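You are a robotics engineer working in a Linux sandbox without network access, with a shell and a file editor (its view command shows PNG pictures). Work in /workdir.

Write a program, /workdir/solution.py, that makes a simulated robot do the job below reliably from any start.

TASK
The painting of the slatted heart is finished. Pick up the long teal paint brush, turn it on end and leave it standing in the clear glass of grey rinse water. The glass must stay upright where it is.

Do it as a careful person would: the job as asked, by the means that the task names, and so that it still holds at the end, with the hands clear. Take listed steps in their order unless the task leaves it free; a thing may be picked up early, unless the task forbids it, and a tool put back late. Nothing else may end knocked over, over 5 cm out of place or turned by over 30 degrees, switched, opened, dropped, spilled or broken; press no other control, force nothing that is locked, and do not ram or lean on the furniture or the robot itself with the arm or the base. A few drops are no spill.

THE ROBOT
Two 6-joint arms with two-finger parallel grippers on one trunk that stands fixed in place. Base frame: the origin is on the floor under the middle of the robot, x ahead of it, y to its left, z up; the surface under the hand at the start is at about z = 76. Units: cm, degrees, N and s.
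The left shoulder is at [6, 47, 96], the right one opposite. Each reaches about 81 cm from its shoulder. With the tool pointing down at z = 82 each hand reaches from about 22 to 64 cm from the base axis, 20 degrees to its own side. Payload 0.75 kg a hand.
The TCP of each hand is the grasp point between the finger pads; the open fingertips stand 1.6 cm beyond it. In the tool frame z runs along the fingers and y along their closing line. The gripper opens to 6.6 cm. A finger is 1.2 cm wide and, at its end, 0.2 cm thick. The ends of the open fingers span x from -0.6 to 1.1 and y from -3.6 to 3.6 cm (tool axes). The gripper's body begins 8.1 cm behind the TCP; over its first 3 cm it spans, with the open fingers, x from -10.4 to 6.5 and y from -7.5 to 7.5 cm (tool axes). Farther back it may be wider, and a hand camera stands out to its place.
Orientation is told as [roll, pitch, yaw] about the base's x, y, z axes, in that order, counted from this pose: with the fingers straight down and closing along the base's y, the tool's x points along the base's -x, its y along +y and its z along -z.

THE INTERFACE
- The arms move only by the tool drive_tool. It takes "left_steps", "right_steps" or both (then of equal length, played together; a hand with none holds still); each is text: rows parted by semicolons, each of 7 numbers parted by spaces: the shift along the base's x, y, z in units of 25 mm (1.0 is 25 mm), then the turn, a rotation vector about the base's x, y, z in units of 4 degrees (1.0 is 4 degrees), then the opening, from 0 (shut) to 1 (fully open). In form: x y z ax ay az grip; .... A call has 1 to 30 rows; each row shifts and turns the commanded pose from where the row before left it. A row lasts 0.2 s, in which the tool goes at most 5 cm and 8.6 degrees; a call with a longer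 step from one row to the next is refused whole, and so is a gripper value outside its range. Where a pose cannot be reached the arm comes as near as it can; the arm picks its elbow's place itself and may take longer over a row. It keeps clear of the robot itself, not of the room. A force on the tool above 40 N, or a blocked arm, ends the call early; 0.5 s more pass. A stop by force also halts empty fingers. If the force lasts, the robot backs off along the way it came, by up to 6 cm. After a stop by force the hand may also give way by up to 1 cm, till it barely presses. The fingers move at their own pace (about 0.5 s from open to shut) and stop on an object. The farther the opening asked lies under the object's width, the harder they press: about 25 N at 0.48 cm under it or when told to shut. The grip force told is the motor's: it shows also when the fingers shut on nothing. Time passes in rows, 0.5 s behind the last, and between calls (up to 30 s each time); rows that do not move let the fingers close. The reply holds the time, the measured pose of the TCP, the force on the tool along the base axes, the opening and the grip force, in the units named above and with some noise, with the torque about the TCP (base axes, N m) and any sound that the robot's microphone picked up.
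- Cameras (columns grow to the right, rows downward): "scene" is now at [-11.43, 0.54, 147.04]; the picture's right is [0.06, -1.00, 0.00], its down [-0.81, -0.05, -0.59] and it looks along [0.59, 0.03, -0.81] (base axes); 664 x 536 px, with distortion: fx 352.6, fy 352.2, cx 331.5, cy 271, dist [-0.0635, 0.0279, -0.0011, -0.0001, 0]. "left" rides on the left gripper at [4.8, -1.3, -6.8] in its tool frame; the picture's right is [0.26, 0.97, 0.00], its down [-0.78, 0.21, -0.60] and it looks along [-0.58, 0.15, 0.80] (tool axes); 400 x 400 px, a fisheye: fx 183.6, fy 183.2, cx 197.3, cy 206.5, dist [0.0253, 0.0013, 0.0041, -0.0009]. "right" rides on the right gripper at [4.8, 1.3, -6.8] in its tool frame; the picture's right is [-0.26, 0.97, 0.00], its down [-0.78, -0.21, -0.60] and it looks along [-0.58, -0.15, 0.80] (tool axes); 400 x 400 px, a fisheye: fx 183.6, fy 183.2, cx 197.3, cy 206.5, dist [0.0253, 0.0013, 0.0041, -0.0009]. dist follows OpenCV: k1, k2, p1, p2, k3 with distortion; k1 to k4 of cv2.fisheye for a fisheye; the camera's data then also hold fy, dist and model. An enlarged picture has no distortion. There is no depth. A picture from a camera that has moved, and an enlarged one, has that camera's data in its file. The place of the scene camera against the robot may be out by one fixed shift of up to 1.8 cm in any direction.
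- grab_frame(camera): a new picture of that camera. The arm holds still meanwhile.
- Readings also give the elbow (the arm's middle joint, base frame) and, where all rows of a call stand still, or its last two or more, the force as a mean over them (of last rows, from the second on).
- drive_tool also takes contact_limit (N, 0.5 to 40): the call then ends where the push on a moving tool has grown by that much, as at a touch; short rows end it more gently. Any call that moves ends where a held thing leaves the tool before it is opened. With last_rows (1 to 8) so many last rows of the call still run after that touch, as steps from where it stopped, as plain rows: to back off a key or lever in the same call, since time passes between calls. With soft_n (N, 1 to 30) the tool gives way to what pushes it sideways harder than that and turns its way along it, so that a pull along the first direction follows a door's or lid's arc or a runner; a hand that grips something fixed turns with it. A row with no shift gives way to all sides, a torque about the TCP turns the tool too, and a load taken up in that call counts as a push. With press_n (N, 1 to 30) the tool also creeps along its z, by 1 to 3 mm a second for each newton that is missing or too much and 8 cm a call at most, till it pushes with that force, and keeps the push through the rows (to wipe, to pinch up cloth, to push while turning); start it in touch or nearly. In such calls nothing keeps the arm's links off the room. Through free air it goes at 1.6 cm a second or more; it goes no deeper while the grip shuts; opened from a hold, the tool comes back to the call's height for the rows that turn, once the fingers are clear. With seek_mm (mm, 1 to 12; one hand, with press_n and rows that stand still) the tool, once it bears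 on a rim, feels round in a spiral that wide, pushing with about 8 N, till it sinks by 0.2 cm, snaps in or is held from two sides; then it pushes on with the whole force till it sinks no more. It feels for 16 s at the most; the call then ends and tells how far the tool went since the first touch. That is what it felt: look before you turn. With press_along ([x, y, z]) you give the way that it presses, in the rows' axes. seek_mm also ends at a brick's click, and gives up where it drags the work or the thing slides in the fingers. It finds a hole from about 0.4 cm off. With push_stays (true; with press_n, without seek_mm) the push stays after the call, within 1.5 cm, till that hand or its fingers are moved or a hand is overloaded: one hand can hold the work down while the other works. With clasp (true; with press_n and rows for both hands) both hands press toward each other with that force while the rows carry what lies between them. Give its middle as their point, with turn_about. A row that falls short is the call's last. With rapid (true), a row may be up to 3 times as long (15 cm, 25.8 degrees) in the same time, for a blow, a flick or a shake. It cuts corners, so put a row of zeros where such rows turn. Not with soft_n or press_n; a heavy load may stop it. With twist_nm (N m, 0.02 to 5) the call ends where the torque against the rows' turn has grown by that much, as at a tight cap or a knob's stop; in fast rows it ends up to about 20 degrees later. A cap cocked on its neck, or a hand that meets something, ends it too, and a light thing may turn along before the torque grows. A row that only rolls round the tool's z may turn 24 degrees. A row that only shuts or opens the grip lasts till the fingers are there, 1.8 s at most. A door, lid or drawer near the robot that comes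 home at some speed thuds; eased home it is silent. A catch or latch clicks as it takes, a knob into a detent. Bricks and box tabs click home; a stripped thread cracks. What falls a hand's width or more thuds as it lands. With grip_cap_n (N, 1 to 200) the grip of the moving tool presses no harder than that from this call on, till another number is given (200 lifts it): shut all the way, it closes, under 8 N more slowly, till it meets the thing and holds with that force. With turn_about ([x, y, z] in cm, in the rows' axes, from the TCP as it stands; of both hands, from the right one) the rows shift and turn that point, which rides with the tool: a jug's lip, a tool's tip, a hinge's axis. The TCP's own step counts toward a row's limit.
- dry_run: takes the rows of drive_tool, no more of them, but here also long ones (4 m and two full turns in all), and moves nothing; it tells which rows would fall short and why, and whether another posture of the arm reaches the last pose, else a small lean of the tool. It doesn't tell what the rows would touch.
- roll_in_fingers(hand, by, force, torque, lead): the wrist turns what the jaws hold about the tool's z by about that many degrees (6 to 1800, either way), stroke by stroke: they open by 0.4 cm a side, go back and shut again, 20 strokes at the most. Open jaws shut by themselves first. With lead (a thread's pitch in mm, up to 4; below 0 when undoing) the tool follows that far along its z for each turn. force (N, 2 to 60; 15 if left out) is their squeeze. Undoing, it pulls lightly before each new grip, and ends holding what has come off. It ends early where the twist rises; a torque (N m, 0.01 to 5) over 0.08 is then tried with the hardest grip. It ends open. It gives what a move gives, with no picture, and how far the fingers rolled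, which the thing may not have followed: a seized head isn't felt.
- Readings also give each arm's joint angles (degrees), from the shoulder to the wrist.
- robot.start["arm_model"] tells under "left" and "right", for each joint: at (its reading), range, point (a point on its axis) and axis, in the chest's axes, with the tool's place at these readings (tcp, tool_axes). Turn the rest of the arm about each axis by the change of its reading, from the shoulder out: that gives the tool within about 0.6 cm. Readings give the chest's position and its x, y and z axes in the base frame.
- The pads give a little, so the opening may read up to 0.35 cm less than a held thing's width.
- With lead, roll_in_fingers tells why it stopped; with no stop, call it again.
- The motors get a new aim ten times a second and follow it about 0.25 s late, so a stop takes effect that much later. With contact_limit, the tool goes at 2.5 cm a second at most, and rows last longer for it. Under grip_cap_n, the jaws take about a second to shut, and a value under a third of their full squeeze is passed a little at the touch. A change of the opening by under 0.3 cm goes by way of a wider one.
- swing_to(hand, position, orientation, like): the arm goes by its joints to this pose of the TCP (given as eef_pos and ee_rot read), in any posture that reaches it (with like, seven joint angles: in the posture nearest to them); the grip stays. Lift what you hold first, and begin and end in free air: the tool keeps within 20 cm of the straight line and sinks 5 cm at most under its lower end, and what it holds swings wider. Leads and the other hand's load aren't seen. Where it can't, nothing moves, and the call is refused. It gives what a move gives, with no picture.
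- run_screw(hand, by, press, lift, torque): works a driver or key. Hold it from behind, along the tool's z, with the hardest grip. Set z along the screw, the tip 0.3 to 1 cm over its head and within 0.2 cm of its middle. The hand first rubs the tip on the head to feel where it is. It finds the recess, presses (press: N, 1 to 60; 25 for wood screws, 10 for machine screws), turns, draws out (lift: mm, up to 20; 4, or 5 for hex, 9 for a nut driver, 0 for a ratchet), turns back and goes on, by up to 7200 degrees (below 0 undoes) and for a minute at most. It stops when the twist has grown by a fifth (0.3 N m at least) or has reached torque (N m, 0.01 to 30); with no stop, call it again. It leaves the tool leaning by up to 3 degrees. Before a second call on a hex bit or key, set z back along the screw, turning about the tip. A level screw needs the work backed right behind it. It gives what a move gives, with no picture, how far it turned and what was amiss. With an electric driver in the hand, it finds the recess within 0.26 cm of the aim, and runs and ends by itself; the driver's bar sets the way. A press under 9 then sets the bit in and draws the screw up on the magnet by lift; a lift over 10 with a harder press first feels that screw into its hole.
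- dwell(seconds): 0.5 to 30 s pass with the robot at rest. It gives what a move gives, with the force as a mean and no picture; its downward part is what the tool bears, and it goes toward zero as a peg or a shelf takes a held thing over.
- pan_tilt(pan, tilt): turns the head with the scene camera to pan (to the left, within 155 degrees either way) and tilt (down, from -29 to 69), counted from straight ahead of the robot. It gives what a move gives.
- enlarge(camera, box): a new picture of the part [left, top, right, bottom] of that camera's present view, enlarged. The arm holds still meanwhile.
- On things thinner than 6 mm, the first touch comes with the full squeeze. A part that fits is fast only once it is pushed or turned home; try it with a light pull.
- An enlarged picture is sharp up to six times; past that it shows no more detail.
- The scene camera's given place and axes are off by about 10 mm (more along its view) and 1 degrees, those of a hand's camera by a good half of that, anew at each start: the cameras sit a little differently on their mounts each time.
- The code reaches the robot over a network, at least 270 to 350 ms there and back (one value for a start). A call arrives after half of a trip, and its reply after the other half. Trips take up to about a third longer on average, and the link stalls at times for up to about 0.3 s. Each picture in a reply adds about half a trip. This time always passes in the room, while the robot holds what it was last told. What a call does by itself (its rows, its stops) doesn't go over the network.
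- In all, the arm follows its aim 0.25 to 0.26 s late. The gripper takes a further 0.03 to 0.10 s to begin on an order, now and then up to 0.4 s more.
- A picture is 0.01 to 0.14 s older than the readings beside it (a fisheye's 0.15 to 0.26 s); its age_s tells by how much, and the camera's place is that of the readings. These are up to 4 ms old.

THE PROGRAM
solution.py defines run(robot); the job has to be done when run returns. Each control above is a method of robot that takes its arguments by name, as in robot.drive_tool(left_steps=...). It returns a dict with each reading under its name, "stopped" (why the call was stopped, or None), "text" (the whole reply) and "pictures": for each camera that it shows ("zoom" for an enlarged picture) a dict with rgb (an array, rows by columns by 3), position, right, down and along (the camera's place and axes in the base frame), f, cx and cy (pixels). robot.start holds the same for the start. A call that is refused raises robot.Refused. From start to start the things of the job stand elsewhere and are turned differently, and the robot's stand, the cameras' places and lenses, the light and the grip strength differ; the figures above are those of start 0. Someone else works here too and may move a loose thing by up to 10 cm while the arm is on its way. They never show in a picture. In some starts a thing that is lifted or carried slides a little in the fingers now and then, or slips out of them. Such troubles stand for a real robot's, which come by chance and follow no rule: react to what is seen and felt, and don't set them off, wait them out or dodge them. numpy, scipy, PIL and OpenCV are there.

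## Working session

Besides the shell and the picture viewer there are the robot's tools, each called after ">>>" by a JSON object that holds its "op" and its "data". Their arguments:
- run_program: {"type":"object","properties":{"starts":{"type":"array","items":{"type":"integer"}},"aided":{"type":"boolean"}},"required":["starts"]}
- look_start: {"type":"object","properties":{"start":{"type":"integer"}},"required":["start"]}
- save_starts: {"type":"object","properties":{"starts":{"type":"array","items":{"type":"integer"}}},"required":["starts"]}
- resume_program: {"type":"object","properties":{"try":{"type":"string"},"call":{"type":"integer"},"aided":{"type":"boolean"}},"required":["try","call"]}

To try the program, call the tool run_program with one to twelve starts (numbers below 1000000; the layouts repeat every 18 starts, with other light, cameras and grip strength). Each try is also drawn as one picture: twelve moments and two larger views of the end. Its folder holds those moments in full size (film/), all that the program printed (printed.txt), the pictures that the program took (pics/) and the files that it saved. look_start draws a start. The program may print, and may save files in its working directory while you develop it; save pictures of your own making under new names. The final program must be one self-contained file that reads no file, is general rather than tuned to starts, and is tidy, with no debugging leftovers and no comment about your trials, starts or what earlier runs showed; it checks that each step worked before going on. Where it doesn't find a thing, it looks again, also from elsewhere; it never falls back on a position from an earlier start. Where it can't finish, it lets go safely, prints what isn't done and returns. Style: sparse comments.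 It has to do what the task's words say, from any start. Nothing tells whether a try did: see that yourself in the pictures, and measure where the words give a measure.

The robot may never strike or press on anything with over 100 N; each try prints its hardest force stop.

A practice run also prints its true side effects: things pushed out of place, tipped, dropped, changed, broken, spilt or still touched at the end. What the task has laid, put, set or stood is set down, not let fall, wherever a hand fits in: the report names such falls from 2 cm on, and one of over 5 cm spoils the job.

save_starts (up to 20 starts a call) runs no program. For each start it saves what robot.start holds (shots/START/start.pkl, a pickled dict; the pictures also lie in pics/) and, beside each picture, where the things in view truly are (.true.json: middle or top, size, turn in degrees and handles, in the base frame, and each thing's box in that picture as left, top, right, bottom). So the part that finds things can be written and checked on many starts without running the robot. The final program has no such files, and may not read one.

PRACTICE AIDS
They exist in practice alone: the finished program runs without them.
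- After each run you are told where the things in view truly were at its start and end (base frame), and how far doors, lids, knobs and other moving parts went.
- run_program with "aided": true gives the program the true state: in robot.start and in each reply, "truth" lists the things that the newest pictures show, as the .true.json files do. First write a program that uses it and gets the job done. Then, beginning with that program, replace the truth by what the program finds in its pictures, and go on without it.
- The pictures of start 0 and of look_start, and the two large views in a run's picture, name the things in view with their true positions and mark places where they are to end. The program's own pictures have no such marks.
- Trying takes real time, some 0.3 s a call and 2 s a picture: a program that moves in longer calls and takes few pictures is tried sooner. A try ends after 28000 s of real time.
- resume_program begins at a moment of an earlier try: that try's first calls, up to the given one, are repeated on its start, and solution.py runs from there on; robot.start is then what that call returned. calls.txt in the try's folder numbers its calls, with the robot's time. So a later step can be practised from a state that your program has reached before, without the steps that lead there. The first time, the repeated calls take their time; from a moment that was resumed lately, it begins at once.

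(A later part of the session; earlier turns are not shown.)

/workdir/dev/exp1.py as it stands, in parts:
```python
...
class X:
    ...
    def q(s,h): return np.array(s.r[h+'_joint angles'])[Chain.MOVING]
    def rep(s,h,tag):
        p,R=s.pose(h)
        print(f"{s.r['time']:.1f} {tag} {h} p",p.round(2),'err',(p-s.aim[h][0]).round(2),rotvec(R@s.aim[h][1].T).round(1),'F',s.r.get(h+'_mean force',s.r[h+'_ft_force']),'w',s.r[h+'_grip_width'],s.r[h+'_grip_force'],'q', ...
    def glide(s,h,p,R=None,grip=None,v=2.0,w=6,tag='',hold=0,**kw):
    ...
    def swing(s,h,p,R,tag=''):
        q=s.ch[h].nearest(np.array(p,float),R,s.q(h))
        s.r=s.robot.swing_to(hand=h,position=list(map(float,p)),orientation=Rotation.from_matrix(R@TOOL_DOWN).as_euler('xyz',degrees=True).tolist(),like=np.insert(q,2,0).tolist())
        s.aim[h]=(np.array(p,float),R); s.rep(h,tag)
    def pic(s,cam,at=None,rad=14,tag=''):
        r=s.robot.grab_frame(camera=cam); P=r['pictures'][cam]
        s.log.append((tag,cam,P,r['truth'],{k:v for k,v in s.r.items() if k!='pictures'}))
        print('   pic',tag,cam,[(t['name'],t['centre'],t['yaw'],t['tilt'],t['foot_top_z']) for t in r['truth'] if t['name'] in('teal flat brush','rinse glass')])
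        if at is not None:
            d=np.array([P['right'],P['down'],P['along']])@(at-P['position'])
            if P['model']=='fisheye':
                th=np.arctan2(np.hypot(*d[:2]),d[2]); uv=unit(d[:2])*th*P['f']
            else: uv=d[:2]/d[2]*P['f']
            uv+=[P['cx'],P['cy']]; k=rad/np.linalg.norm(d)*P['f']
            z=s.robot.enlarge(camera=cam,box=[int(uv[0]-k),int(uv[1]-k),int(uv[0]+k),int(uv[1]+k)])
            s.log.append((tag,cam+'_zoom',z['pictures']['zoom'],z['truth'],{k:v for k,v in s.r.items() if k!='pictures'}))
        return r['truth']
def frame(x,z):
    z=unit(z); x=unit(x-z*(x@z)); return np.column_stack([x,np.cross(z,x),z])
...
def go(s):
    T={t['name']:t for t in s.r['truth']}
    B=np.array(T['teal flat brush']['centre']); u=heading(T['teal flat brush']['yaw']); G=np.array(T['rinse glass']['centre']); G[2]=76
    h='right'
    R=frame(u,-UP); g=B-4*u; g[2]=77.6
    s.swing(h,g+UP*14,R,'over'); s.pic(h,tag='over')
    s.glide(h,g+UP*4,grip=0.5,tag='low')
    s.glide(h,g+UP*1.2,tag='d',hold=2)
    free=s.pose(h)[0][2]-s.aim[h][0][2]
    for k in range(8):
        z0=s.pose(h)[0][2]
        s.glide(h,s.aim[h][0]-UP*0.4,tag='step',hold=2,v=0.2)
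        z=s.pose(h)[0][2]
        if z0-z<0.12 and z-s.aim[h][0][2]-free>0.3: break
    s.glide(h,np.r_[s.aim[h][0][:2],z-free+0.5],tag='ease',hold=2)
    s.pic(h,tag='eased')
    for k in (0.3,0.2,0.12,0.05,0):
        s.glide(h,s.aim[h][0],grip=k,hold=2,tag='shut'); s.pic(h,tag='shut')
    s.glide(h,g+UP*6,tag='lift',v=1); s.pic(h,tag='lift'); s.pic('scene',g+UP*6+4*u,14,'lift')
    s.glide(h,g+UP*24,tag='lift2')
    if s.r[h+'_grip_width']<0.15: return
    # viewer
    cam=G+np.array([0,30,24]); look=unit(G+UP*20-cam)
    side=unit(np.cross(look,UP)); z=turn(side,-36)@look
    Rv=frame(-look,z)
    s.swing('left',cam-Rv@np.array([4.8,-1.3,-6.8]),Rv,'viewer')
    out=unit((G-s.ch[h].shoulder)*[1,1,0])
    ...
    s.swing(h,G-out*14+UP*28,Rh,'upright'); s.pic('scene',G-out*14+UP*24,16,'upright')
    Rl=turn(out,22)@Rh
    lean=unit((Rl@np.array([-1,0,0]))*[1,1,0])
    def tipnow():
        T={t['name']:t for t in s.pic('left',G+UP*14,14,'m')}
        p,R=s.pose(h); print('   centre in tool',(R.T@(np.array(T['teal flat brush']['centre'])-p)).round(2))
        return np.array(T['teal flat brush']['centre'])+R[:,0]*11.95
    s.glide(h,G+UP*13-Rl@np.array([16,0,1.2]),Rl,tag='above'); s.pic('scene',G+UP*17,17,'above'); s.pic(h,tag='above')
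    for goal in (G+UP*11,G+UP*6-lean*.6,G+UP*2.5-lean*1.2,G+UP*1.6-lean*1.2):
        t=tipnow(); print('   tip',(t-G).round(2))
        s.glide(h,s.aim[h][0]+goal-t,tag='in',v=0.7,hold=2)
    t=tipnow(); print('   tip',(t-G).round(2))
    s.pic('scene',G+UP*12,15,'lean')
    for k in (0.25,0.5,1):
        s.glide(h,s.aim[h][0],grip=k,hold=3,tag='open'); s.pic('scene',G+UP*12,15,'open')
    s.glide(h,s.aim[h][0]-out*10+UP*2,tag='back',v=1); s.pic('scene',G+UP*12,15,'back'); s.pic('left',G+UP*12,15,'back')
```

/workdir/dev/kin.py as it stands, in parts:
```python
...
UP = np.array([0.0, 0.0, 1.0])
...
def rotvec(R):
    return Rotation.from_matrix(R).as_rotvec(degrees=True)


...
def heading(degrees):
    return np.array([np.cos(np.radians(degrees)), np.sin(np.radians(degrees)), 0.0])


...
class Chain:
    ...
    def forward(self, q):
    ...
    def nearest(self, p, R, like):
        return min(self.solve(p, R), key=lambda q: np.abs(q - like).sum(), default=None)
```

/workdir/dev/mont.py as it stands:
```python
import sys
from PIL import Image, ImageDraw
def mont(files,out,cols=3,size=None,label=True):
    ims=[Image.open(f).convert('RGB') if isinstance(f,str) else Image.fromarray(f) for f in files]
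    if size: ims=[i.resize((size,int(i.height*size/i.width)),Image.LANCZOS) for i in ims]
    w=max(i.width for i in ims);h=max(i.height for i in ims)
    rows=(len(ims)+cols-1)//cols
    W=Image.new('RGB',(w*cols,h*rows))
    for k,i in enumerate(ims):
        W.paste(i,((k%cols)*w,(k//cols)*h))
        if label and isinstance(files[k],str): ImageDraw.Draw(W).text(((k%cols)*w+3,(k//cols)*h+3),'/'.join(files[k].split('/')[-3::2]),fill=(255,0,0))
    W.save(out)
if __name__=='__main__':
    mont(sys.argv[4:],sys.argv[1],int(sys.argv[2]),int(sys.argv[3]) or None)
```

>>> {"op": "run_program", "data": {"starts": [12], "aided": true}}

```text
start 12: the program crashed; ended at 34 s after 26 calls; force stops 0; side effects: teal brush is still touched; picture: runs/005_start12/film.png
truly, at the start (base frame, cm): teal flat brush middle [44.1, -11.5, 76.4], turned 90.0 degrees; rinse glass middle [41.7, 11.1, 80.6], turned -150.0 degrees; pine plaque middle [58.0, 22.0, 76.6], turned -90.0 degrees; small wooden heart middle [52.9, 36.0, 76.3], turned -80.0 degrees; fine brush middle [59.9, 9.0, 76.4], turned -2.0 degrees
truly, at the end (base frame, cm): teal flat brush middle [44.2, -11.4, 97.9], turned 87.0 degrees; rinse glass middle [41.7, 11.1, 80.6], turned -150.0 degrees; small wooden heart middle [52.9, 36.0, 76.3], turned -80.0 degrees; pine plaque middle [58.0, 22.0, 76.6], turned -90.0 degrees; wooden star middle [59.3, 42.6, 76.3], turned -70.0 degrees; wooden tag middle [66.0, 37.0, 76.3], turned -102.0 degrees; slatted wooden heart middle [67.9, -26.8, 76.4], turned 154.0 degrees; wide brush middle [61.0, 4.6, 76.5], turned 2.0 degrees; sanding block middle [70.0, 20.0, 77.4], turned -85.0 degrees; fine brush middle [59.9, 9.0, 76.4], turned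 -2.0 degrees; white paint lid middle [73.4, -10.3, 76.6], turned -90.0 degrees; paint-clogged sandpaper middle [73.5, 43.5, 76.0]; paint-stained paper middle [68.7, -36.3, 76.0]; red paint lid middle [78.4, -6.9, 76.6], turned -90.0 degrees
5.6, 77.3]), ('rinse glass', [41.7, 11.1, 80.6], -150.0, 0, [76.0, 85.2])]
23.4 shut right p [ 43.83 -15.72  77.67] err [-0.27 -0.22 -0.75] [-0.4  0.6 -0. ] F [-5.19, -3.93, 1.94] w 0.66 18.5 q [3.960e+01 4.180e+01 8.210e+01 1.000e-01 5.670e+01 1.294e+02] None
   pic shut right [('teal flat brush', [44.0, -11.5, 76.4], 88.0, 8, [75.6, 77.3]), ('rinse glass', [41.7, 11.1, 80.6], -150.0, 0, [76.0, 85.2])]
25.9 lift right p [ 43.32 -16.15  81.06] err [-0.78 -0.65 -2.54] [-1.9  2.3  0.1] F [-1.0, -1.8, -9.3] w 0.66 18.6 q [3.960e+01 3.850e+01 8.090e+01 1.000e-01 6.350e+01 1.295e+02] None
   pic lift right [('teal flat brush', [43.5, -12.0, 79.8], 88.0, 9, [79.0, 80.6]), ('rinse glass', [41.7, 11.1, 80.6], -150.0, 0, [76.0, 85.2])]
   pic lift scene [('teal flat brush', [43.5, -11.9, 79.8], 88.0, 9, [79.0, 80.6]), ('rinse glass', [41.7, 11.1, 80.6], -150.0, 0, [76.0, 85.2])]
30.1 lift2 right p [ 44.08 -15.58  99.03] err [-0.02 -0.08 -2.57] [-1.9  2.3 -0. ] F [0.1, -1.6, -8.9] w 0.65 18.3 q [3.950e+01 3.060e+01 5.910e+01 1.000e-01 9.330e+01 1.295e+02] None
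33.1 viewer left p [42.92 32.83 98.62] err [-0.08 -0.04 -0.17] [ 0.6  0.4 -0.2] F [4.3, 0.2, 5.3] w 6.59 0.0 q [  -0.2    7.4  107.1   48.3   73.7 -108.1] None
solution.py:142: UserWarning: Gimbal lock detected. Setting third angle to zero since it is not possible to uniquely determine all angles.
  try: go(s)
Traceback (most recent call last):
  File "solution.py", line 142, in run
    try: go(s)
         ~~^^^
  File "solution.py", line 172, in go
    s.swing(h,G-out*14+UP*28,Rh,'upright'); s.pic('scene',G-out*14+UP*24,16,'upright')
    ~~~~~~~^^^^^^^^^^^^^^^^^^^^^^^^^^^^^^^
  File "solution.py", line 123, in swing
    s.r=s.robot.swing_to(hand=h,position=list(map(float,p)),orientation=Rotation.from_matrix(R@TOOL_DOWN).as_euler('xyz',degrees=True).tolist(),like=np.insert(q,2,0).tolist())
        ~~~~~~~~~~~~~~~~^^^^^^^^^^^^^^^^^^^^^^^^^^^^^^^^^^^^^^^^^^^^^^^^^^^^^^^^^^^^^^^^^^^^^^^^^^^^^^^^^^^^^^^^^^^^^^^^^^^^^^^^^^^^^^^^^^^^^^^^^^^^^^^^^^^^^^^^^^^^^^^^^^^^^^^
Refused: it found no way there; nothing moved
```

```bash
cd /workdir; cat runs/005_start12/printed.txt | cut -c1-220 | head -24; python3 dev/mont.py /tmp/a.png 5 400 $(ls runs/005_start12/pics/*.png | sed -n 4,13p)
```

```text
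1.8 over right p [ 43.95 -15.48  91.38] err [-0.15  0.02 -0.22] [-0.3  0.3  0.5] F [2.6, 1.4, 5.8] w 6.58 0.0 q [ 39.7  30.6  73.7   0.   76.  129.1] None
   pic over right [('teal flat brush', [44.1, -11.5, 76.4], 90.0, 1, [75.7, 77.2]), ('rinse glass', [41.7, 11.1, 80.6], -150.0, 0, [76.0, 85.2])]
4.2 low right p [ 44.   -15.46  81.4 ] err [-0.1   0.04 -0.2 ] [-0.2  0.2  0.1] F [3.3, 3.1, 4.4] w 3.31 0.1 q [ 39.7  38.2  80.8   0.   61.3 129.5] None
5.8 d right p [ 43.98 -15.49  78.57] err [-0.12  0.01 -0.23] [-0.1  0.2  0.1] F [3.04, 2.89, 4.7] w 3.31 0.0 q [ 39.7  41.   81.7   0.   57.6 129.5] None
7.7 step right p [ 43.98 -15.56  78.05] err [-0.12 -0.06 -0.35] [-0.2  0.2  0.1] F [2.98, 3.12, 4.85] w 3.31 0.0 q [ 39.6  41.5  81.9   0.   56.8 129.5] None
9.6 step right p [ 43.89 -15.65  77.7 ] err [-0.21 -0.15 -0.3 ] [-0.2  0.3 -0. ] F [0.54, 1.11, 5.97] w 3.31 0.1 q [ 39.6  41.7  82.2   0.   56.4 129.5] None
11.4 step right p [ 43.92 -15.65  77.69] err [-0.18 -0.15  0.09] [-0.2  0.2 -0. ] F [-4.69, -4.23, 11.6] w 3.34 1.4 q [ 39.6  41.7  82.2   0.   56.3 129.5] None
12.8 ease right p [ 43.89 -15.65  77.69] err [-0.21 -0.15 -0.73] [-0.2  0.3 -0. ] F [-1.58, -1.11, 2.94] w 3.3 0.1 q [ 39.6  41.7  82.2   0.   56.4 129.5] None
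   pic eased right [('teal flat brush', [44.1, -11.5, 76.4], 90.0, 1, [75.7, 77.2]), ('rinse glass', [41.7, 11.1, 80.6], -150.0, 0, [76.0, 85.2])]
15.1 shut right p [ 43.85 -15.66  77.68] err [-0.25 -0.16 -0.74] [-0.3  0.4  0.1] F [-1.3, -1.11, 1.74] w 1.99 0.0 q [3.960e+01 4.170e+01 8.220e+01 1.000e-01 5.650e+01 1.295e+02] None
   pic shut right [('teal flat brush', [44.1, -11.5, 76.4], 90.0, 1, [75.7, 77.2]), ('rinse glass', [41.7, 11.1, 80.6], -150.0, 0, [76.0, 85.2])]
17.0 shut right p [ 43.83 -15.68  77.67] err [-0.27 -0.18 -0.75] [-0.3  0.4  0.1] F [-1.39, -0.79, 1.74] w 1.3 0.0 q [3.960e+01 4.180e+01 8.220e+01 1.000e-01 5.660e+01 1.295e+02] None
   pic shut right [('teal flat brush', [44.1, -11.5, 76.4], 90.0, 1, [75.7, 77.2]), ('rinse glass', [41.7, 11.1, 80.6], -150.0, 0, [76.0, 85.2])]
19.1 shut right p [ 43.82 -15.68  77.67] err [-0.28 -0.18 -0.75] [-0.4  0.5  0.1] F [-4.99, -3.4, 1.87] w 0.73 0.5 q [3.960e+01 4.180e+01 8.220e+01 1.000e-01 5.660e+01 1.294e+02] None
   pic shut right [('teal flat brush', [44.0, -11.5, 76.4], 87.0, 8, [75.6, 77.3]), ('rinse glass', [41.7, 11.1, 80.6], -150.0, 0, [76.0, 85.2])]
21.3 shut right p [ 43.83 -15.71  77.67] err [-0.27 -0.21 -0.75] [-0.4  0.6 -0. ] F [-5.28, -3.78, 1.88] w 0.66 18.3 q [3.960e+01 4.180e+01 8.210e+01 1.000e-01 5.670e+01 1.294e+02] None
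   pic shut right [('teal flat brush', [44.0, -11.5, 76.4], 88.0, 8, [75.6, 77.3]), ('rinse glass', [41.7, 11.1, 80.6], -150.0, 0, [76.0, 85.2])]
23.4 shut right p [ 43.83 -15.72  77.67] err [-0.27 -0.22 -0.75] [-0.4  0.6 -0. ] F [-5.19, -3.93, 1.94] w 0.66 18.5 q [3.960e+01 4.180e+01 8.210e+01 1.000e-01 5.670e+01 1.294e+02] None
   pic shut right [('teal flat brush', [44.0, -11.5, 76.4], 88.0, 8, [75.6, 77.3]), ('rinse glass', [41.7, 11.1, 80.6], -150.0, 0, [76.0, 85.2])]
25.9 lift right p [ 43.32 -16.15  81.06] err [-0.78 -0.65 -2.54] [-1.9  2.3  0.1] F [-1.0, -1.8, -9.3] w 0.66 18.6 q [3.960e+01 3.850e+01 8.090e+01 1.000e-01 6.350e+01 1.295e+02] None
   pic lift right [('teal flat brush', [43.5, -12.0, 79.8], 88.0, 9, [79.0, 80.6]), ('rinse glass', [41.7, 11.1, 80.6], -150.0, 0, [76.0, 85.2])]
   pic lift scene [('teal flat brush', [43.5, -11.9, 79.8], 88.0, 9, [79.0, 80.6]), ('rinse glass', [41.7, 11.1, 80.6], -150.0, 0, [76.0, 85.2])]
30.1 lift2 right p [ 44.08 -15.58  99.03] err [-0.02 -0.08 -2.57] [-1.9  2.3 -0. ] F [0.1, -1.6, -8.9] w 0.65 18.3 q [3.950e+01 3.060e+01 5.910e+01 1.000e-01 9.330e+01 1.295e+02] None
33.1 viewer left p [42.92 32.83 98.62] err [-0.08 -0.04 -0.17] [ 0.6  0.4 -0.2] F [4.3, 0.2, 5.3] w 6.59 0.0 q [  -0.2    7.4  107.1   48.3   73.7 -108.1] None
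```

View /tmp/a.png

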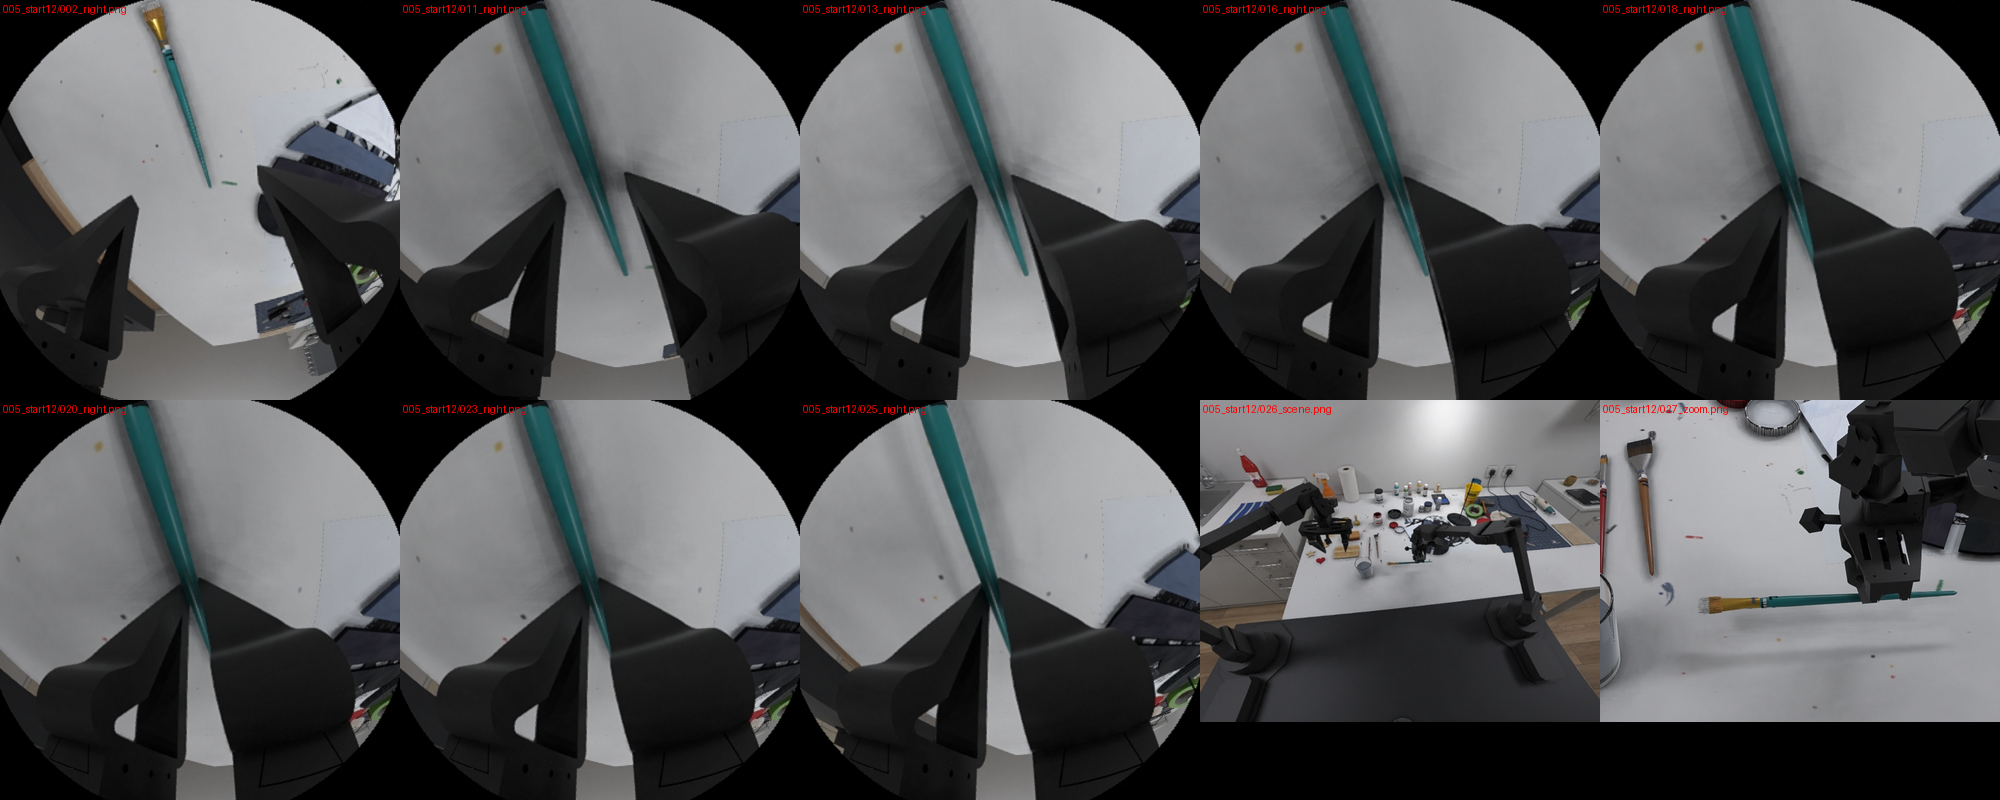

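```bash
cd /workdir; python3 - <<'EOF'
s=open('dev/exp1.py').read()
s=s.replace("""    s.pic(h,tag='eased')
    for k in (0.3,0.2,0.12,0.05,0):
        s.glide(h,s.aim[h][0],grip=k,hold=2,tag='shut'); s.pic(h,tag='shut')
""","""    s.r=s.robot.drive_tool(**{h+'_steps':';'.join(f'0 0 0 0 0 0 {k}' for k in (0.35,0.25,0.19,0.14,0.09,0.04,0))}); s.grip[h]=0; s.rep(h,'shut')
""")
s=s.replace("    def pic(","""    def follow(s,h,p,R,tag=''):
        c=s.ch[h]; q0=c.nearest(*s.aim[h],s.q(h)); q1=c.nearest(p,R,q0*[1,1,1,0,1,0])
        for n in range(2,200):
            P=[c.forward(q0+(q1-q0)*k/n)[:2] for k in range(n+1)]
            rows=[np.r_[(b[0]-a[0])/2.5,rotvec(b[1]@a[1].T)/4] for a,b in zip(P,P[1:])]
            if max(np.linalg.norm(r[:3]) for r in rows)<1 and max(np.linalg.norm(r[3:]) for r in rows)<1.5: break
        for k in range(0,n,30):
            s.r=s.robot.drive_tool(**{h+'_steps':';'.join(' '.join(f'{x:.4f}' for x in [*r,s.grip[h]]) for r in rows[k:k+30])})
            s.aim[h]=P[min(n,k+30)]; s.rep(h,tag+str(n))
    def pic(""")
s=s.replace("s.swing(h,G-out*14+UP*28,Rh,'upright')","s.follow(h,G-out*14+UP*28,Rh,'upright')")
s=s.replace("'q',s.q(h),","'q',s.q(h).tolist(),'lead',(s.ch[h].nearest(*s.aim[h],s.q(h))-s.q(h)).round(1).tolist(),")
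open('dev/exp1.py','w').write(s)
EOF
cat dev/kin.py dev/exp1.py > solution.py
```

```text
(no output)
```

>>> {"op": "run_program", "data": {"starts": [12], "aided": true}}

```text
start 12: the program ran to its end; ended at 22 s after 14 calls; force stops 0; side effects: teal brush was dragged, not carried; picture: runs/006_start12/film.png
truly, at the start (base frame, cm): teal flat brush middle [44.1, -11.5, 76.4], turned 90.0 degrees; rinse glass middle [41.7, 11.1, 80.6], turned -150.0 degrees; pine plaque middle [58.0, 22.0, 76.6], turned -90.0 degrees; small wooden heart middle [52.9, 36.0, 76.3], turned -80.0 degrees; fine brush middle [59.9, 9.0, 76.4], turned -2.0 degrees
truly, at the end (base frame, cm): teal flat brush middle [40.3, -18.5, 76.4], turned 88.0 degrees; rinse glass middle [41.7, 11.1, 80.6], turned -150.0 degrees; slatted wooden heart middle [67.9, -26.8, 76.4], turned 154.0 degrees; wide brush middle [61.0, 4.6, 76.5], turned 2.0 degrees; fine brush middle [59.9, 9.0, 76.4], turned -2.0 degrees; white paint lid middle [73.4, -10.3, 76.6], turned -90.0 degrees; paint-stained paper middle [68.7, -36.3, 76.0]; pine plaque middle [58.0, 22.0, 76.6], turned -90.0 degrees; red paint lid middle [78.4, -6.9, 76.6], turned -90.0 degrees; small wooden heart middle [52.9, 36.0, 76.3], turned -80.0 degrees
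1.8 over right p [ 43.98 -15.48  91.42] err [-0.12  0.02 -0.18] [-0.3  0.2  0.7] F [2.5, 1.3, 5.8] w 6.58 0.0 q [39.7, 30.6, 73.6, -0.1, 76.1, 129.0] lead [-0.1, -0.2, 0.0, 0.1, -0.2, 0.5] None
   pic over right [('teal flat brush', [44.1, -11.5, 76.4], 90.0, 1, [75.7, 77.2]), ('rinse glass', [41.7, 11.1, 80.6], -150.0, 0, [76.0, 85.2])]
4.1 low right p [ 43.99 -15.46  81.42] err [-0.11  0.04 -0.18] [-0.3  0.2  0.2] F [3.7, 2.7, 4.5] w 3.31 0.1 q [39.7, 38.2, 80.7, 0.0, 61.4, 129.5] lead [-0.1, -0.3, 0.2, 0.0, -0.2, 0.0] None
5.8 d right p [ 43.99 -15.48  78.53] err [-0.11  0.02 -0.27] [-0.2  0.2  0.2] F [2.91, 3.07, 4.7] w 3.31 0.0 q [39.7, 41.1, 81.5, 0.0, 57.6, 129.4] lead [-0.1, -0.4, 0.1, 0.0, -0.0, 0.1] None
7.7 step right p [ 43.92 -15.59  78.01] err [-0.18 -0.09 -0.39] [-0.3  0.2  0.2] F [2.68, 2.61, 4.7] w 3.31 0.0 q [39.7, 41.5, 82.0, 0.0, 56.8, 129.4] lead [-0.1, -0.3, -0.3, 0.0, 0.3, 0.1] None
9.6 step right p [ 43.92 -15.6   77.7 ] err [-0.18 -0.1  -0.3 ] [-0.3  0.2  0.2] F [1.16, 1.69, 5.95] w 3.28 0.1 q [39.6, 41.8, 82.0, 0.0, 56.5, 129.4] lead [0.0, -0.2, -0.2, 0.0, 0.1, 0.1] None
11.4 step right p [ 43.96 -15.61  77.69] err [-0.14 -0.11  0.09] [-0.2  0.2  0.2] F [3.43, 2.21, 13.09] w 3.37 0.9 q [39.6, 41.8, 82.1, -0.1, 56.4, 129.4] lead [0.0, 0.2, -0.3, 0.1, -0.3, 0.1] None
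12.8 ease right p [ 43.92 -15.61  77.69] err [-0.18 -0.11 -0.77] [-0.3  0.2  0.2] F [2.6, 2.46, 3.53] w 3.28 0.1 q [39.6, 41.8, 82.1, 0.0, 56.4, 129.4] lead [0.0, -0.7, -0.4, 0.0, 0.8, 0.1] None
15.5 shut right p [ 43.81 -15.71  77.68] err [-0.29 -0.21 -0.78] [-0.4  0.6  0.2] F [-0.62, -0.46, 1.46] w 0.0 16.7 q [39.6, 41.8, 82.1, 0.1, 56.8, 129.2] lead [0.0, -0.7, -0.4, -0.1, 0.4, 0.3] None
17.6 lift right p [ 43.4  -16.09  81.17] err [-0.7  -0.59 -2.43] [-1.8  2.3  0.2] F [-1.1, -1.4, -9.4] w 0.0 16.5 q [39.5, 38.6, 80.6, 0.1, 63.7, 129.2] lead [0.1, -2.5, -0.6, -0.1, 0.2, 0.3] None
   pic lift right [('teal flat brush', [40.3, -18.5, 76.4], 88.0, 178, [75.7, 77.2]), ('rinse glass', [41.7, 11.1, 80.6], -150.0, 0, [76.0, 85.2])]
   pic lift scene [('teal flat brush', [40.3, -18.5, 76.4], 88.0, 178, [75.7, 77.2]), ('rinse glass', [41.7, 11.1, 80.6], -150.0, 0, [76.0, 85.2])]
21.8 lift2 right p [ 44.15 -15.54  99.13] err [ 0.05 -0.04 -2.47] [-1.8  2.3  0.2] F [0.3, -0.8, -7.3] w 0.0 16.6 q [39.5, 30.8, 58.5, 0.1, 93.6, 129.3] lead [0.1, -2.4, -0.7, -0.1, 0.2, 0.2] None
```

```bash
cd /workdir; cat runs/006_start12/calls.txt | head -10; cat > solution.py <<'EOF'
def run(robot):
    print('arm_model' in robot.start, robot.start['right_eef_pos'])
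    def rep(r,tag):
        t=[t for t in robot.grab_frame(camera='right')['truth'] if 'teal' in t['name']]
        print(tag,r['time'],r['right_eef_pos'],r['right_grip_width'],r['right_grip_force'],r.get('right_mean force'),r['stopped'],[(x['centre'],x['yaw'],x['tilt']) for x in t])
    for k in (0.35,0.25,0.19,0.14,0.09,0.04,0):
        rep(robot.drive_tool(right_steps=f'0 0 0 0 0 0 {k}'),k)
EOF
```

```text
1 1.8 s swing_to
2 2.2 s grab_frame
3 4.1 s drive_tool
4 5.8 s drive_tool
5 7.7 s drive_tool
6 9.6 s drive_tool
7 11.4 s drive_tool
8 12.8 s drive_tool
9 15.5 s drive_tool
10 17.6 s drive_tool
```

>>> {"op": "resume_program", "data": {"try": "006_start12", "call": 8, "aided": true}}

```text
start 12: the program ran to its end; ended at 25 s after 14 calls; force stops 0; side effects: teal brush was dragged, not carried; picture: runs/007_start12/film.png
truly, at the start (base frame, cm): teal flat brush middle [44.1, -11.5, 76.4], turned 90.0 degrees; rinse glass middle [41.7, 11.1, 80.6], turned -150.0 degrees; pine plaque middle [58.0, 22.0, 76.6], turned -90.0 degrees; small wooden heart middle [52.9, 36.0, 76.3], turned -80.0 degrees; fine brush middle [59.9, 9.0, 76.4], turned -2.0 degrees
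truly, at the end (base frame, cm): teal flat brush middle [40.3, -18.5, 76.4], turned 88.0 degrees; rinse glass middle [41.7, 11.1, 80.6], turned -150.0 degrees; slatted wooden heart middle [67.9, -26.8, 76.4], turned 154.0 degrees; wide brush middle [61.0, 4.6, 76.5], turned 2.0 degrees; fine brush middle [59.9, 9.0, 76.4], turned -2.0 degrees; white paint lid middle [73.4, -10.3, 76.6], turned -90.0 degrees; paint-stained paper middle [68.7, -36.3, 76.0]; red paint lid middle [78.4, -6.9, 76.6], turned -90.0 degrees; pine plaque middle [58.0, 22.0, 76.6], turned -90.0 degrees; red paint jar middle [82.0, 3.0, 79.7], turned -70.0 degrees; small wooden heart middle [52.9, 36.0, 76.3], turned -80.0 degrees; sanding block middle [70.0, 20.0, 77.4], turned -85.0 degrees
True [43.9, -15.63, 77.69]
0.35 13.7 [43.77, -15.69, 77.72] 2.28 0.0 [-4.17, -3.11, 1.87] None [([40.3, -18.5, 76.4], 88.0, 178)]
0.25 15.2 [43.77, -15.7, 77.71] 1.7 0.1 [-5.67, -4.35, 1.68] None [([40.3, -18.5, 76.4], 88.0, 178)]
0.19 16.7 [43.77, -15.71, 77.71] 1.3 0.0 [-6.18, -4.51, 1.93] None [([40.3, -18.5, 76.4], 88.0, 178)]
0.14 18.3 [43.74, -15.74, 77.71] 0.89 0.1 [-9.08, -6.91, 1.87] None [([40.3, -18.5, 76.4], 88.0, 178)]
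0.09 20.3 [43.77, -15.77, 77.7] 0.54 0.0 [-3.24, -2.56, 2.56] None [([40.3, -18.5, 76.4], 88.0, 178)]
0.04 22.2 [43.78, -15.8, 77.68] 0.27 1.2 [0.93, 1.09, 2.93] None [([40.3, -18.5, 76.4], 88.0, 178)]
0 24.1 [43.71, -15.82, 77.69] 0.0 16.6 [-6.28, -5.05, 2.28] None [([40.3, -18.5, 76.4], 88.0, 178)]
```

```bash
cd /workdir; cat > solution.py <<'EOF'
def run(robot):
    def rep(r,tag):
        t=[t for t in robot.grab_frame(camera='right')['truth'] if 'teal' in t['name']]
        print(tag,r['time'],r['right_eef_pos'],r['right_grip_width'],r['right_grip_force'],r.get('right_mean force'),r['stopped'],[(x['centre'],x['yaw'],x['tilt']) for x in t])
    rep(robot.start,'start')
    for k in range(3):
        rep(robot.dwell(seconds=1),k)
EOF
```

```text
(no output)
```

>>> {"op": "resume_program", "data": {"try": "006_start12", "call": 8, "aided": true}}

```text
start 12: the program ran to its end; ended at 20 s after 7 calls; force stops 0; side effects: teal brush was dragged, not carried; picture: runs/008_start12/film.png
truly, at the start (base frame, cm): teal flat brush middle [44.1, -11.5, 76.4], turned 90.0 degrees; rinse glass middle [41.7, 11.1, 80.6], turned -150.0 degrees; pine plaque middle [58.0, 22.0, 76.6], turned -90.0 degrees; small wooden heart middle [52.9, 36.0, 76.3], turned -80.0 degrees; fine brush middle [59.9, 9.0, 76.4], turned -2.0 degrees
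truly, at the end (base frame, cm): teal flat brush middle [40.3, -18.5, 76.4], turned 88.0 degrees; rinse glass middle [41.7, 11.1, 80.6], turned -150.0 degrees; slatted wooden heart middle [67.9, -26.8, 76.4], turned 154.0 degrees; wide brush middle [61.0, 4.6, 76.5], turned 2.0 degrees; fine brush middle [59.9, 9.0, 76.4], turned -2.0 degrees; white paint lid middle [73.4, -10.3, 76.6], turned -90.0 degrees; paint-stained paper middle [68.7, -36.3, 76.0]; red paint lid middle [78.4, -6.9, 76.6], turned -90.0 degrees; pine plaque middle [58.0, 22.0, 76.6], turned -90.0 degrees; red paint jar middle [82.0, 3.0, 79.7], turned -70.0 degrees; small wooden heart middle [52.9, 36.0, 76.3], turned -80.0 degrees; sanding block middle [70.0, 20.0, 77.4], turned -85.0 degrees
start 12.4 [43.9, -15.63, 77.69] 3.3 0.1 [3.17, 2.83, 3.23] None [([40.3, -18.5, 76.4], 88.0, 178)]
0 14.8 [43.89, -15.63, 77.7] 3.26 0.0 [2.88, 2.94, 2.25] None [([40.3, -18.5, 76.4], 88.0, 178)]
1 17.1 [43.88, -15.63, 77.7] 3.27 0.1 [2.61, 2.79, 1.95] None [([40.3, -18.5, 76.4], 88.0, 178)]
2 19.5 [43.87, -15.64, 77.7] 3.27 0.1 [2.69, 2.66, 2.06] None [([40.3, -18.5, 76.4], 88.0, 178)]
```

>>> {"op": "resume_program", "data": {"try": "006_start12", "call": 4, "aided": true}}

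```text
start 12: the program ran to its end; ended at 13 s after 7 calls; force stops 0; side effects: teal brush was dragged, not carried; picture: runs/009_start12/film.png
truly, at the start (base frame, cm): teal flat brush middle [44.1, -11.5, 76.4], turned 90.0 degrees; rinse glass middle [41.7, 11.1, 80.6], turned -150.0 degrees; pine plaque middle [58.0, 22.0, 76.6], turned -90.0 degrees; small wooden heart middle [52.9, 36.0, 76.3], turned -80.0 degrees; fine brush middle [59.9, 9.0, 76.4], turned -2.0 degrees
truly, at the end (base frame, cm): teal flat brush middle [40.3, -18.5, 76.4], turned 88.0 degrees; rinse glass middle [41.7, 11.1, 80.6], turned -150.0 degrees; slatted wooden heart middle [67.9, -26.8, 76.4], turned 154.0 degrees; wide brush middle [61.0, 4.6, 76.5], turned 2.0 degrees; fine brush middle [59.9, 9.0, 76.4], turned -2.0 degrees; white paint lid middle [73.4, -10.3, 76.6], turned -90.0 degrees; paint-stained paper middle [68.7, -36.3, 76.0]; red paint lid middle [78.4, -6.9, 76.6], turned -90.0 degrees; pine plaque middle [58.0, 22.0, 76.6], turned -90.0 degrees; red paint jar middle [82.0, 3.0, 79.7], turned -70.0 degrees; small wooden heart middle [52.9, 36.0, 76.3], turned -80.0 degrees; sanding block middle [70.0, 20.0, 77.4], turned -85.0 degrees
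start 5.8 [44.0, -15.48, 78.53] 3.3 0.0 [2.77, 2.73, 4.85] None [([40.3, -18.5, 76.4], 88.0, 178)]
0 8.2 [43.96, -15.52, 78.47] 3.3 0.0 [1.56, 2.07, 4.77] None [([40.3, -18.5, 76.4], 88.0, 178)]
1 10.4 [43.95, -15.56, 78.42] 3.3 0.0 [0.53, 1.04, 4.37] None [([40.3, -18.5, 76.4], 88.0, 178)]
2 12.7 [43.94, -15.59, 78.36] 3.3 0.1 [-0.29, 0.1, 4.18] None [([40.3, -18.5, 76.4], 88.0, 178)]
```

>>> {"op": "resume_program", "data": {"try": "006_start12", "call": 3, "aided": true}}

```text
start 12: the program ran to its end; ended at 12 s after 7 calls; force stops 0; side effects: teal brush was dragged, not carried; picture: runs/010_start12/film.png
truly, at the start (base frame, cm): teal flat brush middle [44.1, -11.5, 76.4], turned 90.0 degrees; rinse glass middle [41.7, 11.1, 80.6], turned -150.0 degrees; pine plaque middle [58.0, 22.0, 76.6], turned -90.0 degrees; small wooden heart middle [52.9, 36.0, 76.3], turned -80.0 degrees; fine brush middle [59.9, 9.0, 76.4], turned -2.0 degrees
truly, at the end (base frame, cm): teal flat brush middle [40.3, -18.5, 76.4], turned 88.0 degrees; rinse glass middle [41.7, 11.1, 80.6], turned -150.0 degrees; slatted wooden heart middle [67.9, -26.8, 76.4], turned 154.0 degrees; wide brush middle [61.0, 4.6, 76.5], turned 2.0 degrees; fine brush middle [59.9, 9.0, 76.4], turned -2.0 degrees; white paint lid middle [73.4, -10.3, 76.6], turned -90.0 degrees; paint-stained paper middle [68.7, -36.3, 76.0]; red paint lid middle [78.4, -6.9, 76.6], turned -90.0 degrees; pine plaque middle [58.0, 22.0, 76.6], turned -90.0 degrees; red paint jar middle [82.0, 3.0, 79.7], turned -70.0 degrees; small wooden heart middle [52.9, 36.0, 76.3], turned -80.0 degrees; sanding block middle [70.0, 20.0, 77.4], turned -85.0 degrees
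start 4.1 [43.98, -15.46, 81.43] 3.31 0.1 None None [([40.3, -18.5, 76.4], 88.0, 178)]
0 6.6 [43.97, -15.52, 81.21] 3.31 0.1 [1.04, 1.1, 4.74] None [([40.3, -18.5, 76.4], 88.0, 178)]
1 8.8 [43.94, -15.53, 81.14] 3.31 0.0 [1.83, 1.85, 4.56] None [([40.3, -18.5, 76.4], 88.0, 178)]
2 11.1 [43.92, -15.56, 81.09] 3.31 0.0 [0.77, 0.95, 3.9] None [([40.3, -18.5, 76.4], 88.0, 178)]
```

>>> {"op": "resume_program", "data": {"try": "006_start12", "call": 2, "aided": true}}

```text
start 12: the program ran to its end; ended at 10 s after 7 calls; force stops 0; side effects: none; picture: runs/011_start12/film.png
truly, at the start (base frame, cm): teal flat brush middle [44.1, -11.5, 76.4], turned 90.0 degrees; rinse glass middle [41.7, 11.1, 80.6], turned -150.0 degrees; pine plaque middle [58.0, 22.0, 76.6], turned -90.0 degrees; small wooden heart middle [52.9, 36.0, 76.3], turned -80.0 degrees; fine brush middle [59.9, 9.0, 76.4], turned -2.0 degrees
truly, at the end (base frame, cm): teal flat brush middle [44.1, -11.5, 76.4], turned 90.0 degrees; rinse glass middle [41.7, 11.1, 80.6], turned -150.0 degrees; slatted wooden heart middle [67.9, -26.8, 76.4], turned 154.0 degrees; wide brush middle [61.0, 4.6, 76.5], turned 2.0 degrees; fine brush middle [59.9, 9.0, 76.4], turned -2.0 degrees; white paint lid middle [73.4, -10.3, 76.6], turned -90.0 degrees; paint-stained paper middle [68.7, -36.3, 76.0]; red paint lid middle [78.4, -6.9, 76.6], turned -90.0 degrees; pine plaque middle [58.0, 22.0, 76.6], turned -90.0 degrees; small wooden heart middle [52.9, 36.0, 76.3], turned -80.0 degrees; red paint jar middle [82.0, 3.0, 79.7], turned -70.0 degrees
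start 2.2 [43.96, -15.56, 91.3] 6.58 0.0 None None [([44.1, -11.5, 76.4], 90.0, 1)]
0 4.6 [43.94, -15.56, 91.22] 6.58 0.1 [1.97, 2.16, 5.1] None [([44.1, -11.5, 76.4], 90.0, 1)]
1 7.0 [43.93, -15.59, 91.15] 6.58 0.2 [-3.3, -2.13, 3.12] None [([44.1, -11.5, 76.4], 90.0, 1)]
2 9.3 [43.93, -15.6, 91.11] 6.58 0.0 [-3.48, -2.73, 2.67] None [([44.1, -11.5, 76.4], 90.0, 1)]
```

```bash
cd /workdir; python3 - <<'EOF'
s=open('dev/exp1.py').read()
s=s.replace("""    s.glide(h,g+UP*4,grip=0.5,tag='low')
""","""    s.glide(h,g+UP*4,grip=0.5,tag='low')
    T={t['name']:t for t in s.pic(h,tag='low')+s.pic('scene',tag='low')}
    B=np.array(T['teal flat brush']['centre']); u=heading(T['teal flat brush']['yaw'])
    R=frame(u,-UP); g=B-4*u; g[2]=77.6
    s.glide(h,g+UP*4,R,tag='low2')
""").replace("(0.35,0.25,0.19,0.14,0.09,0.04,0)","(0.3,0.18,0.09,0)")
s=s.replace("    for goal in","    G=np.array({t['name']:t for t in s.pic('scene')}['rinse glass']['centre']);G[2]=76\n    for goal in")
open('dev/exp1.py','w').write(s)
EOF
cat dev/kin.py dev/exp1.py > solution.py
```

```text
(no output)
```

>>> {"op": "run_program", "data": {"starts": [12], "aided": true}}

```text
start 12: the program ran to its end; ended at 72 s after 56 calls; force stops 0; side effects: none; picture: runs/012_start12/film.png
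truly, at the start (base frame, cm): teal flat brush middle [44.1, -11.5, 76.4], turned 90.0 degrees; rinse glass middle [41.7, 11.1, 80.6], turned -150.0 degrees; pine plaque middle [58.0, 22.0, 76.6], turned -90.0 degrees; small wooden heart middle [52.9, 36.0, 76.3], turned -80.0 degrees; fine brush middle [59.9, 9.0, 76.4], turned -2.0 degrees
truly, at the end (base frame, cm): teal flat brush middle [46.8, 7.9, 76.4], turned 69.0 degrees; rinse glass middle [41.7, 11.1, 80.6], turned -150.0 degrees; small wooden heart middle [52.9, 36.0, 76.3], turned -80.0 degrees; pine plaque middle [58.0, 22.0, 76.6], turned -90.0 degrees; wooden star middle [59.3, 42.6, 76.3], turned -70.0 degrees; fine brush middle [59.9, 9.0, 76.4], turned -2.0 degrees; wide brush middle [61.0, 4.6, 76.5], turned 2.0 degrees; wooden tag middle [66.0, 37.0, 76.3], turned -102.0 degrees; sanding block middle [70.0, 20.0, 77.4], turned -85.0 degrees; white paint lid middle [73.4, -10.3, 76.6], turned -90.0 degrees; paint-clogged sandpaper middle [73.5, 43.5, 76.0]; slatted wooden heart middle [67.9, -26.8, 76.4], turned 154.0 degrees; red paint lid middle [78.4, -6.9, 76.6], turned -90.0 degrees
51 3.77]
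   tip [-0.3   0.19  7.12]
53.2 in right p [44.67  4.94 91.64] err [ 0.06 -0.17 -0.92] [-1.   0.7 -0.3] F [-1.15, -3.31, 5.79] w 0.73 2.6 q [51.2, 42.3, 95.1, -9.6, -46.5, 28.5] lead [0.1, -0.5, -0.2, -0.2, -0.6, 0.2] None
   pic m left [('teal flat brush', [44.5, 9.5, 89.4], 76.0, 129, [81.9, 96.8]), ('rinse glass', [41.7, 11.1, 80.6], -150.0, 0, [76.0, 85.2])]
   centre in tool [2.96 1.55 3.83]
   tip [-1.14  0.57  2.33]
55.8 in right p [44.61  4.95 90.7 ] err [-0.12 -0.23 -1.13] [-1.3  1.  -0.2] F [-6.86, -9.29, 6.66] w 0.73 2.1 q [51.2, 43.4, 94.9, -9.6, -47.0, 28.4] lead [0.0, -0.5, -0.5, -0.2, -0.7, 0.2] None
   pic m left [('teal flat brush', [44.4, 9.5, 88.4], 77.0, 129, [80.9, 96.0]), ('rinse glass', [41.7, 11.1, 80.6], -150.0, 0, [76.0, 85.2])]
   centre in tool [3.   1.56 3.82]
   tip [-1.3   0.5   1.34]
   pic lean scene [('teal flat brush', [44.4, 9.5, 88.4], 77.0, 129, [80.9, 96.0]), ('rinse glass', [41.7, 11.1, 80.6], -150.0, 0, [76.0, 85.2])]
60.0 open right p [44.63  4.99 90.7 ] err [-0.1  -0.19 -1.13] [-1.3  1.  -0.2] F [-0.31, -0.64, 0.43] w 1.63 0.0 q [51.2, 43.5, 94.8, -9.6, -47.0, 28.4] lead [0.0, -0.6, -0.4, -0.2, -0.7, 0.2] None
   pic open scene [('teal flat brush', [46.8, 7.9, 76.4], 69.0, 147, [75.3, 77.6]), ('rinse glass', [41.7, 11.1, 80.6], -150.0, 0, [76.0, 85.2])]
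62.7 open right p [44.63  5.   90.71] err [-0.1  -0.18 -1.12] [-1.3  1.  -0.3] F [-0.53, -0.8, 0.53] w 3.32 0.0 q [51.2, 43.5, 94.8, -9.6, -47.0, 28.4] lead [0.0, -0.6, -0.4, -0.2, -0.7, 0.2] None
   pic open scene [('teal flat brush', [46.8, 7.9, 76.4], 69.0, 147, [75.3, 77.6]), ('rinse glass', [41.7, 11.1, 80.6], -150.0, 0, [76.0, 85.2])]
65.5 open right p [44.63  5.   90.72] err [-0.1  -0.18 -1.11] [-1.3  1.  -0.2] F [-0.51, -0.81, 0.78] w 6.6 0.0 q [51.2, 43.5, 94.8, -9.6, -47.0, 28.4] lead [0.0, -0.6, -0.4, -0.2, -0.7, 0.2] None
   pic open scene [('teal flat brush', [46.8, 7.9, 76.4], 69.0, 147, [75.3, 77.6]), ('rinse glass', [41.7, 11.1, 80.6], -150.0, 0, [76.0, 85.2])]
69.6 back right p [39.46 -3.21 91.57] err [-0.03  0.14 -2.26] [-1.9  1.7  0.1] F [6.9, 10.6, -9.4] w 6.6 0.1 q [49.3, 31.1, 119.5, -10.7, -58.5, 27.7] lead [-0.2, -2.4, 0.5, -0.2, -0.6, -0.1] None
   pic back scene [('teal flat brush', [46.8, 7.9, 76.4], 69.0, 147, [75.3, 77.6]), ('rinse glass', [41.7, 11.1, 80.6], -150.0, 0, [76.0, 85.2])]
   pic back left [('teal flat brush', [46.8, 7.9, 76.4], 69.0, 147, [75.3, 77.6]), ('rinse glass', [41.7, 11.1, 80.6], -150.0, 0, [76.0, 85.2])]
```

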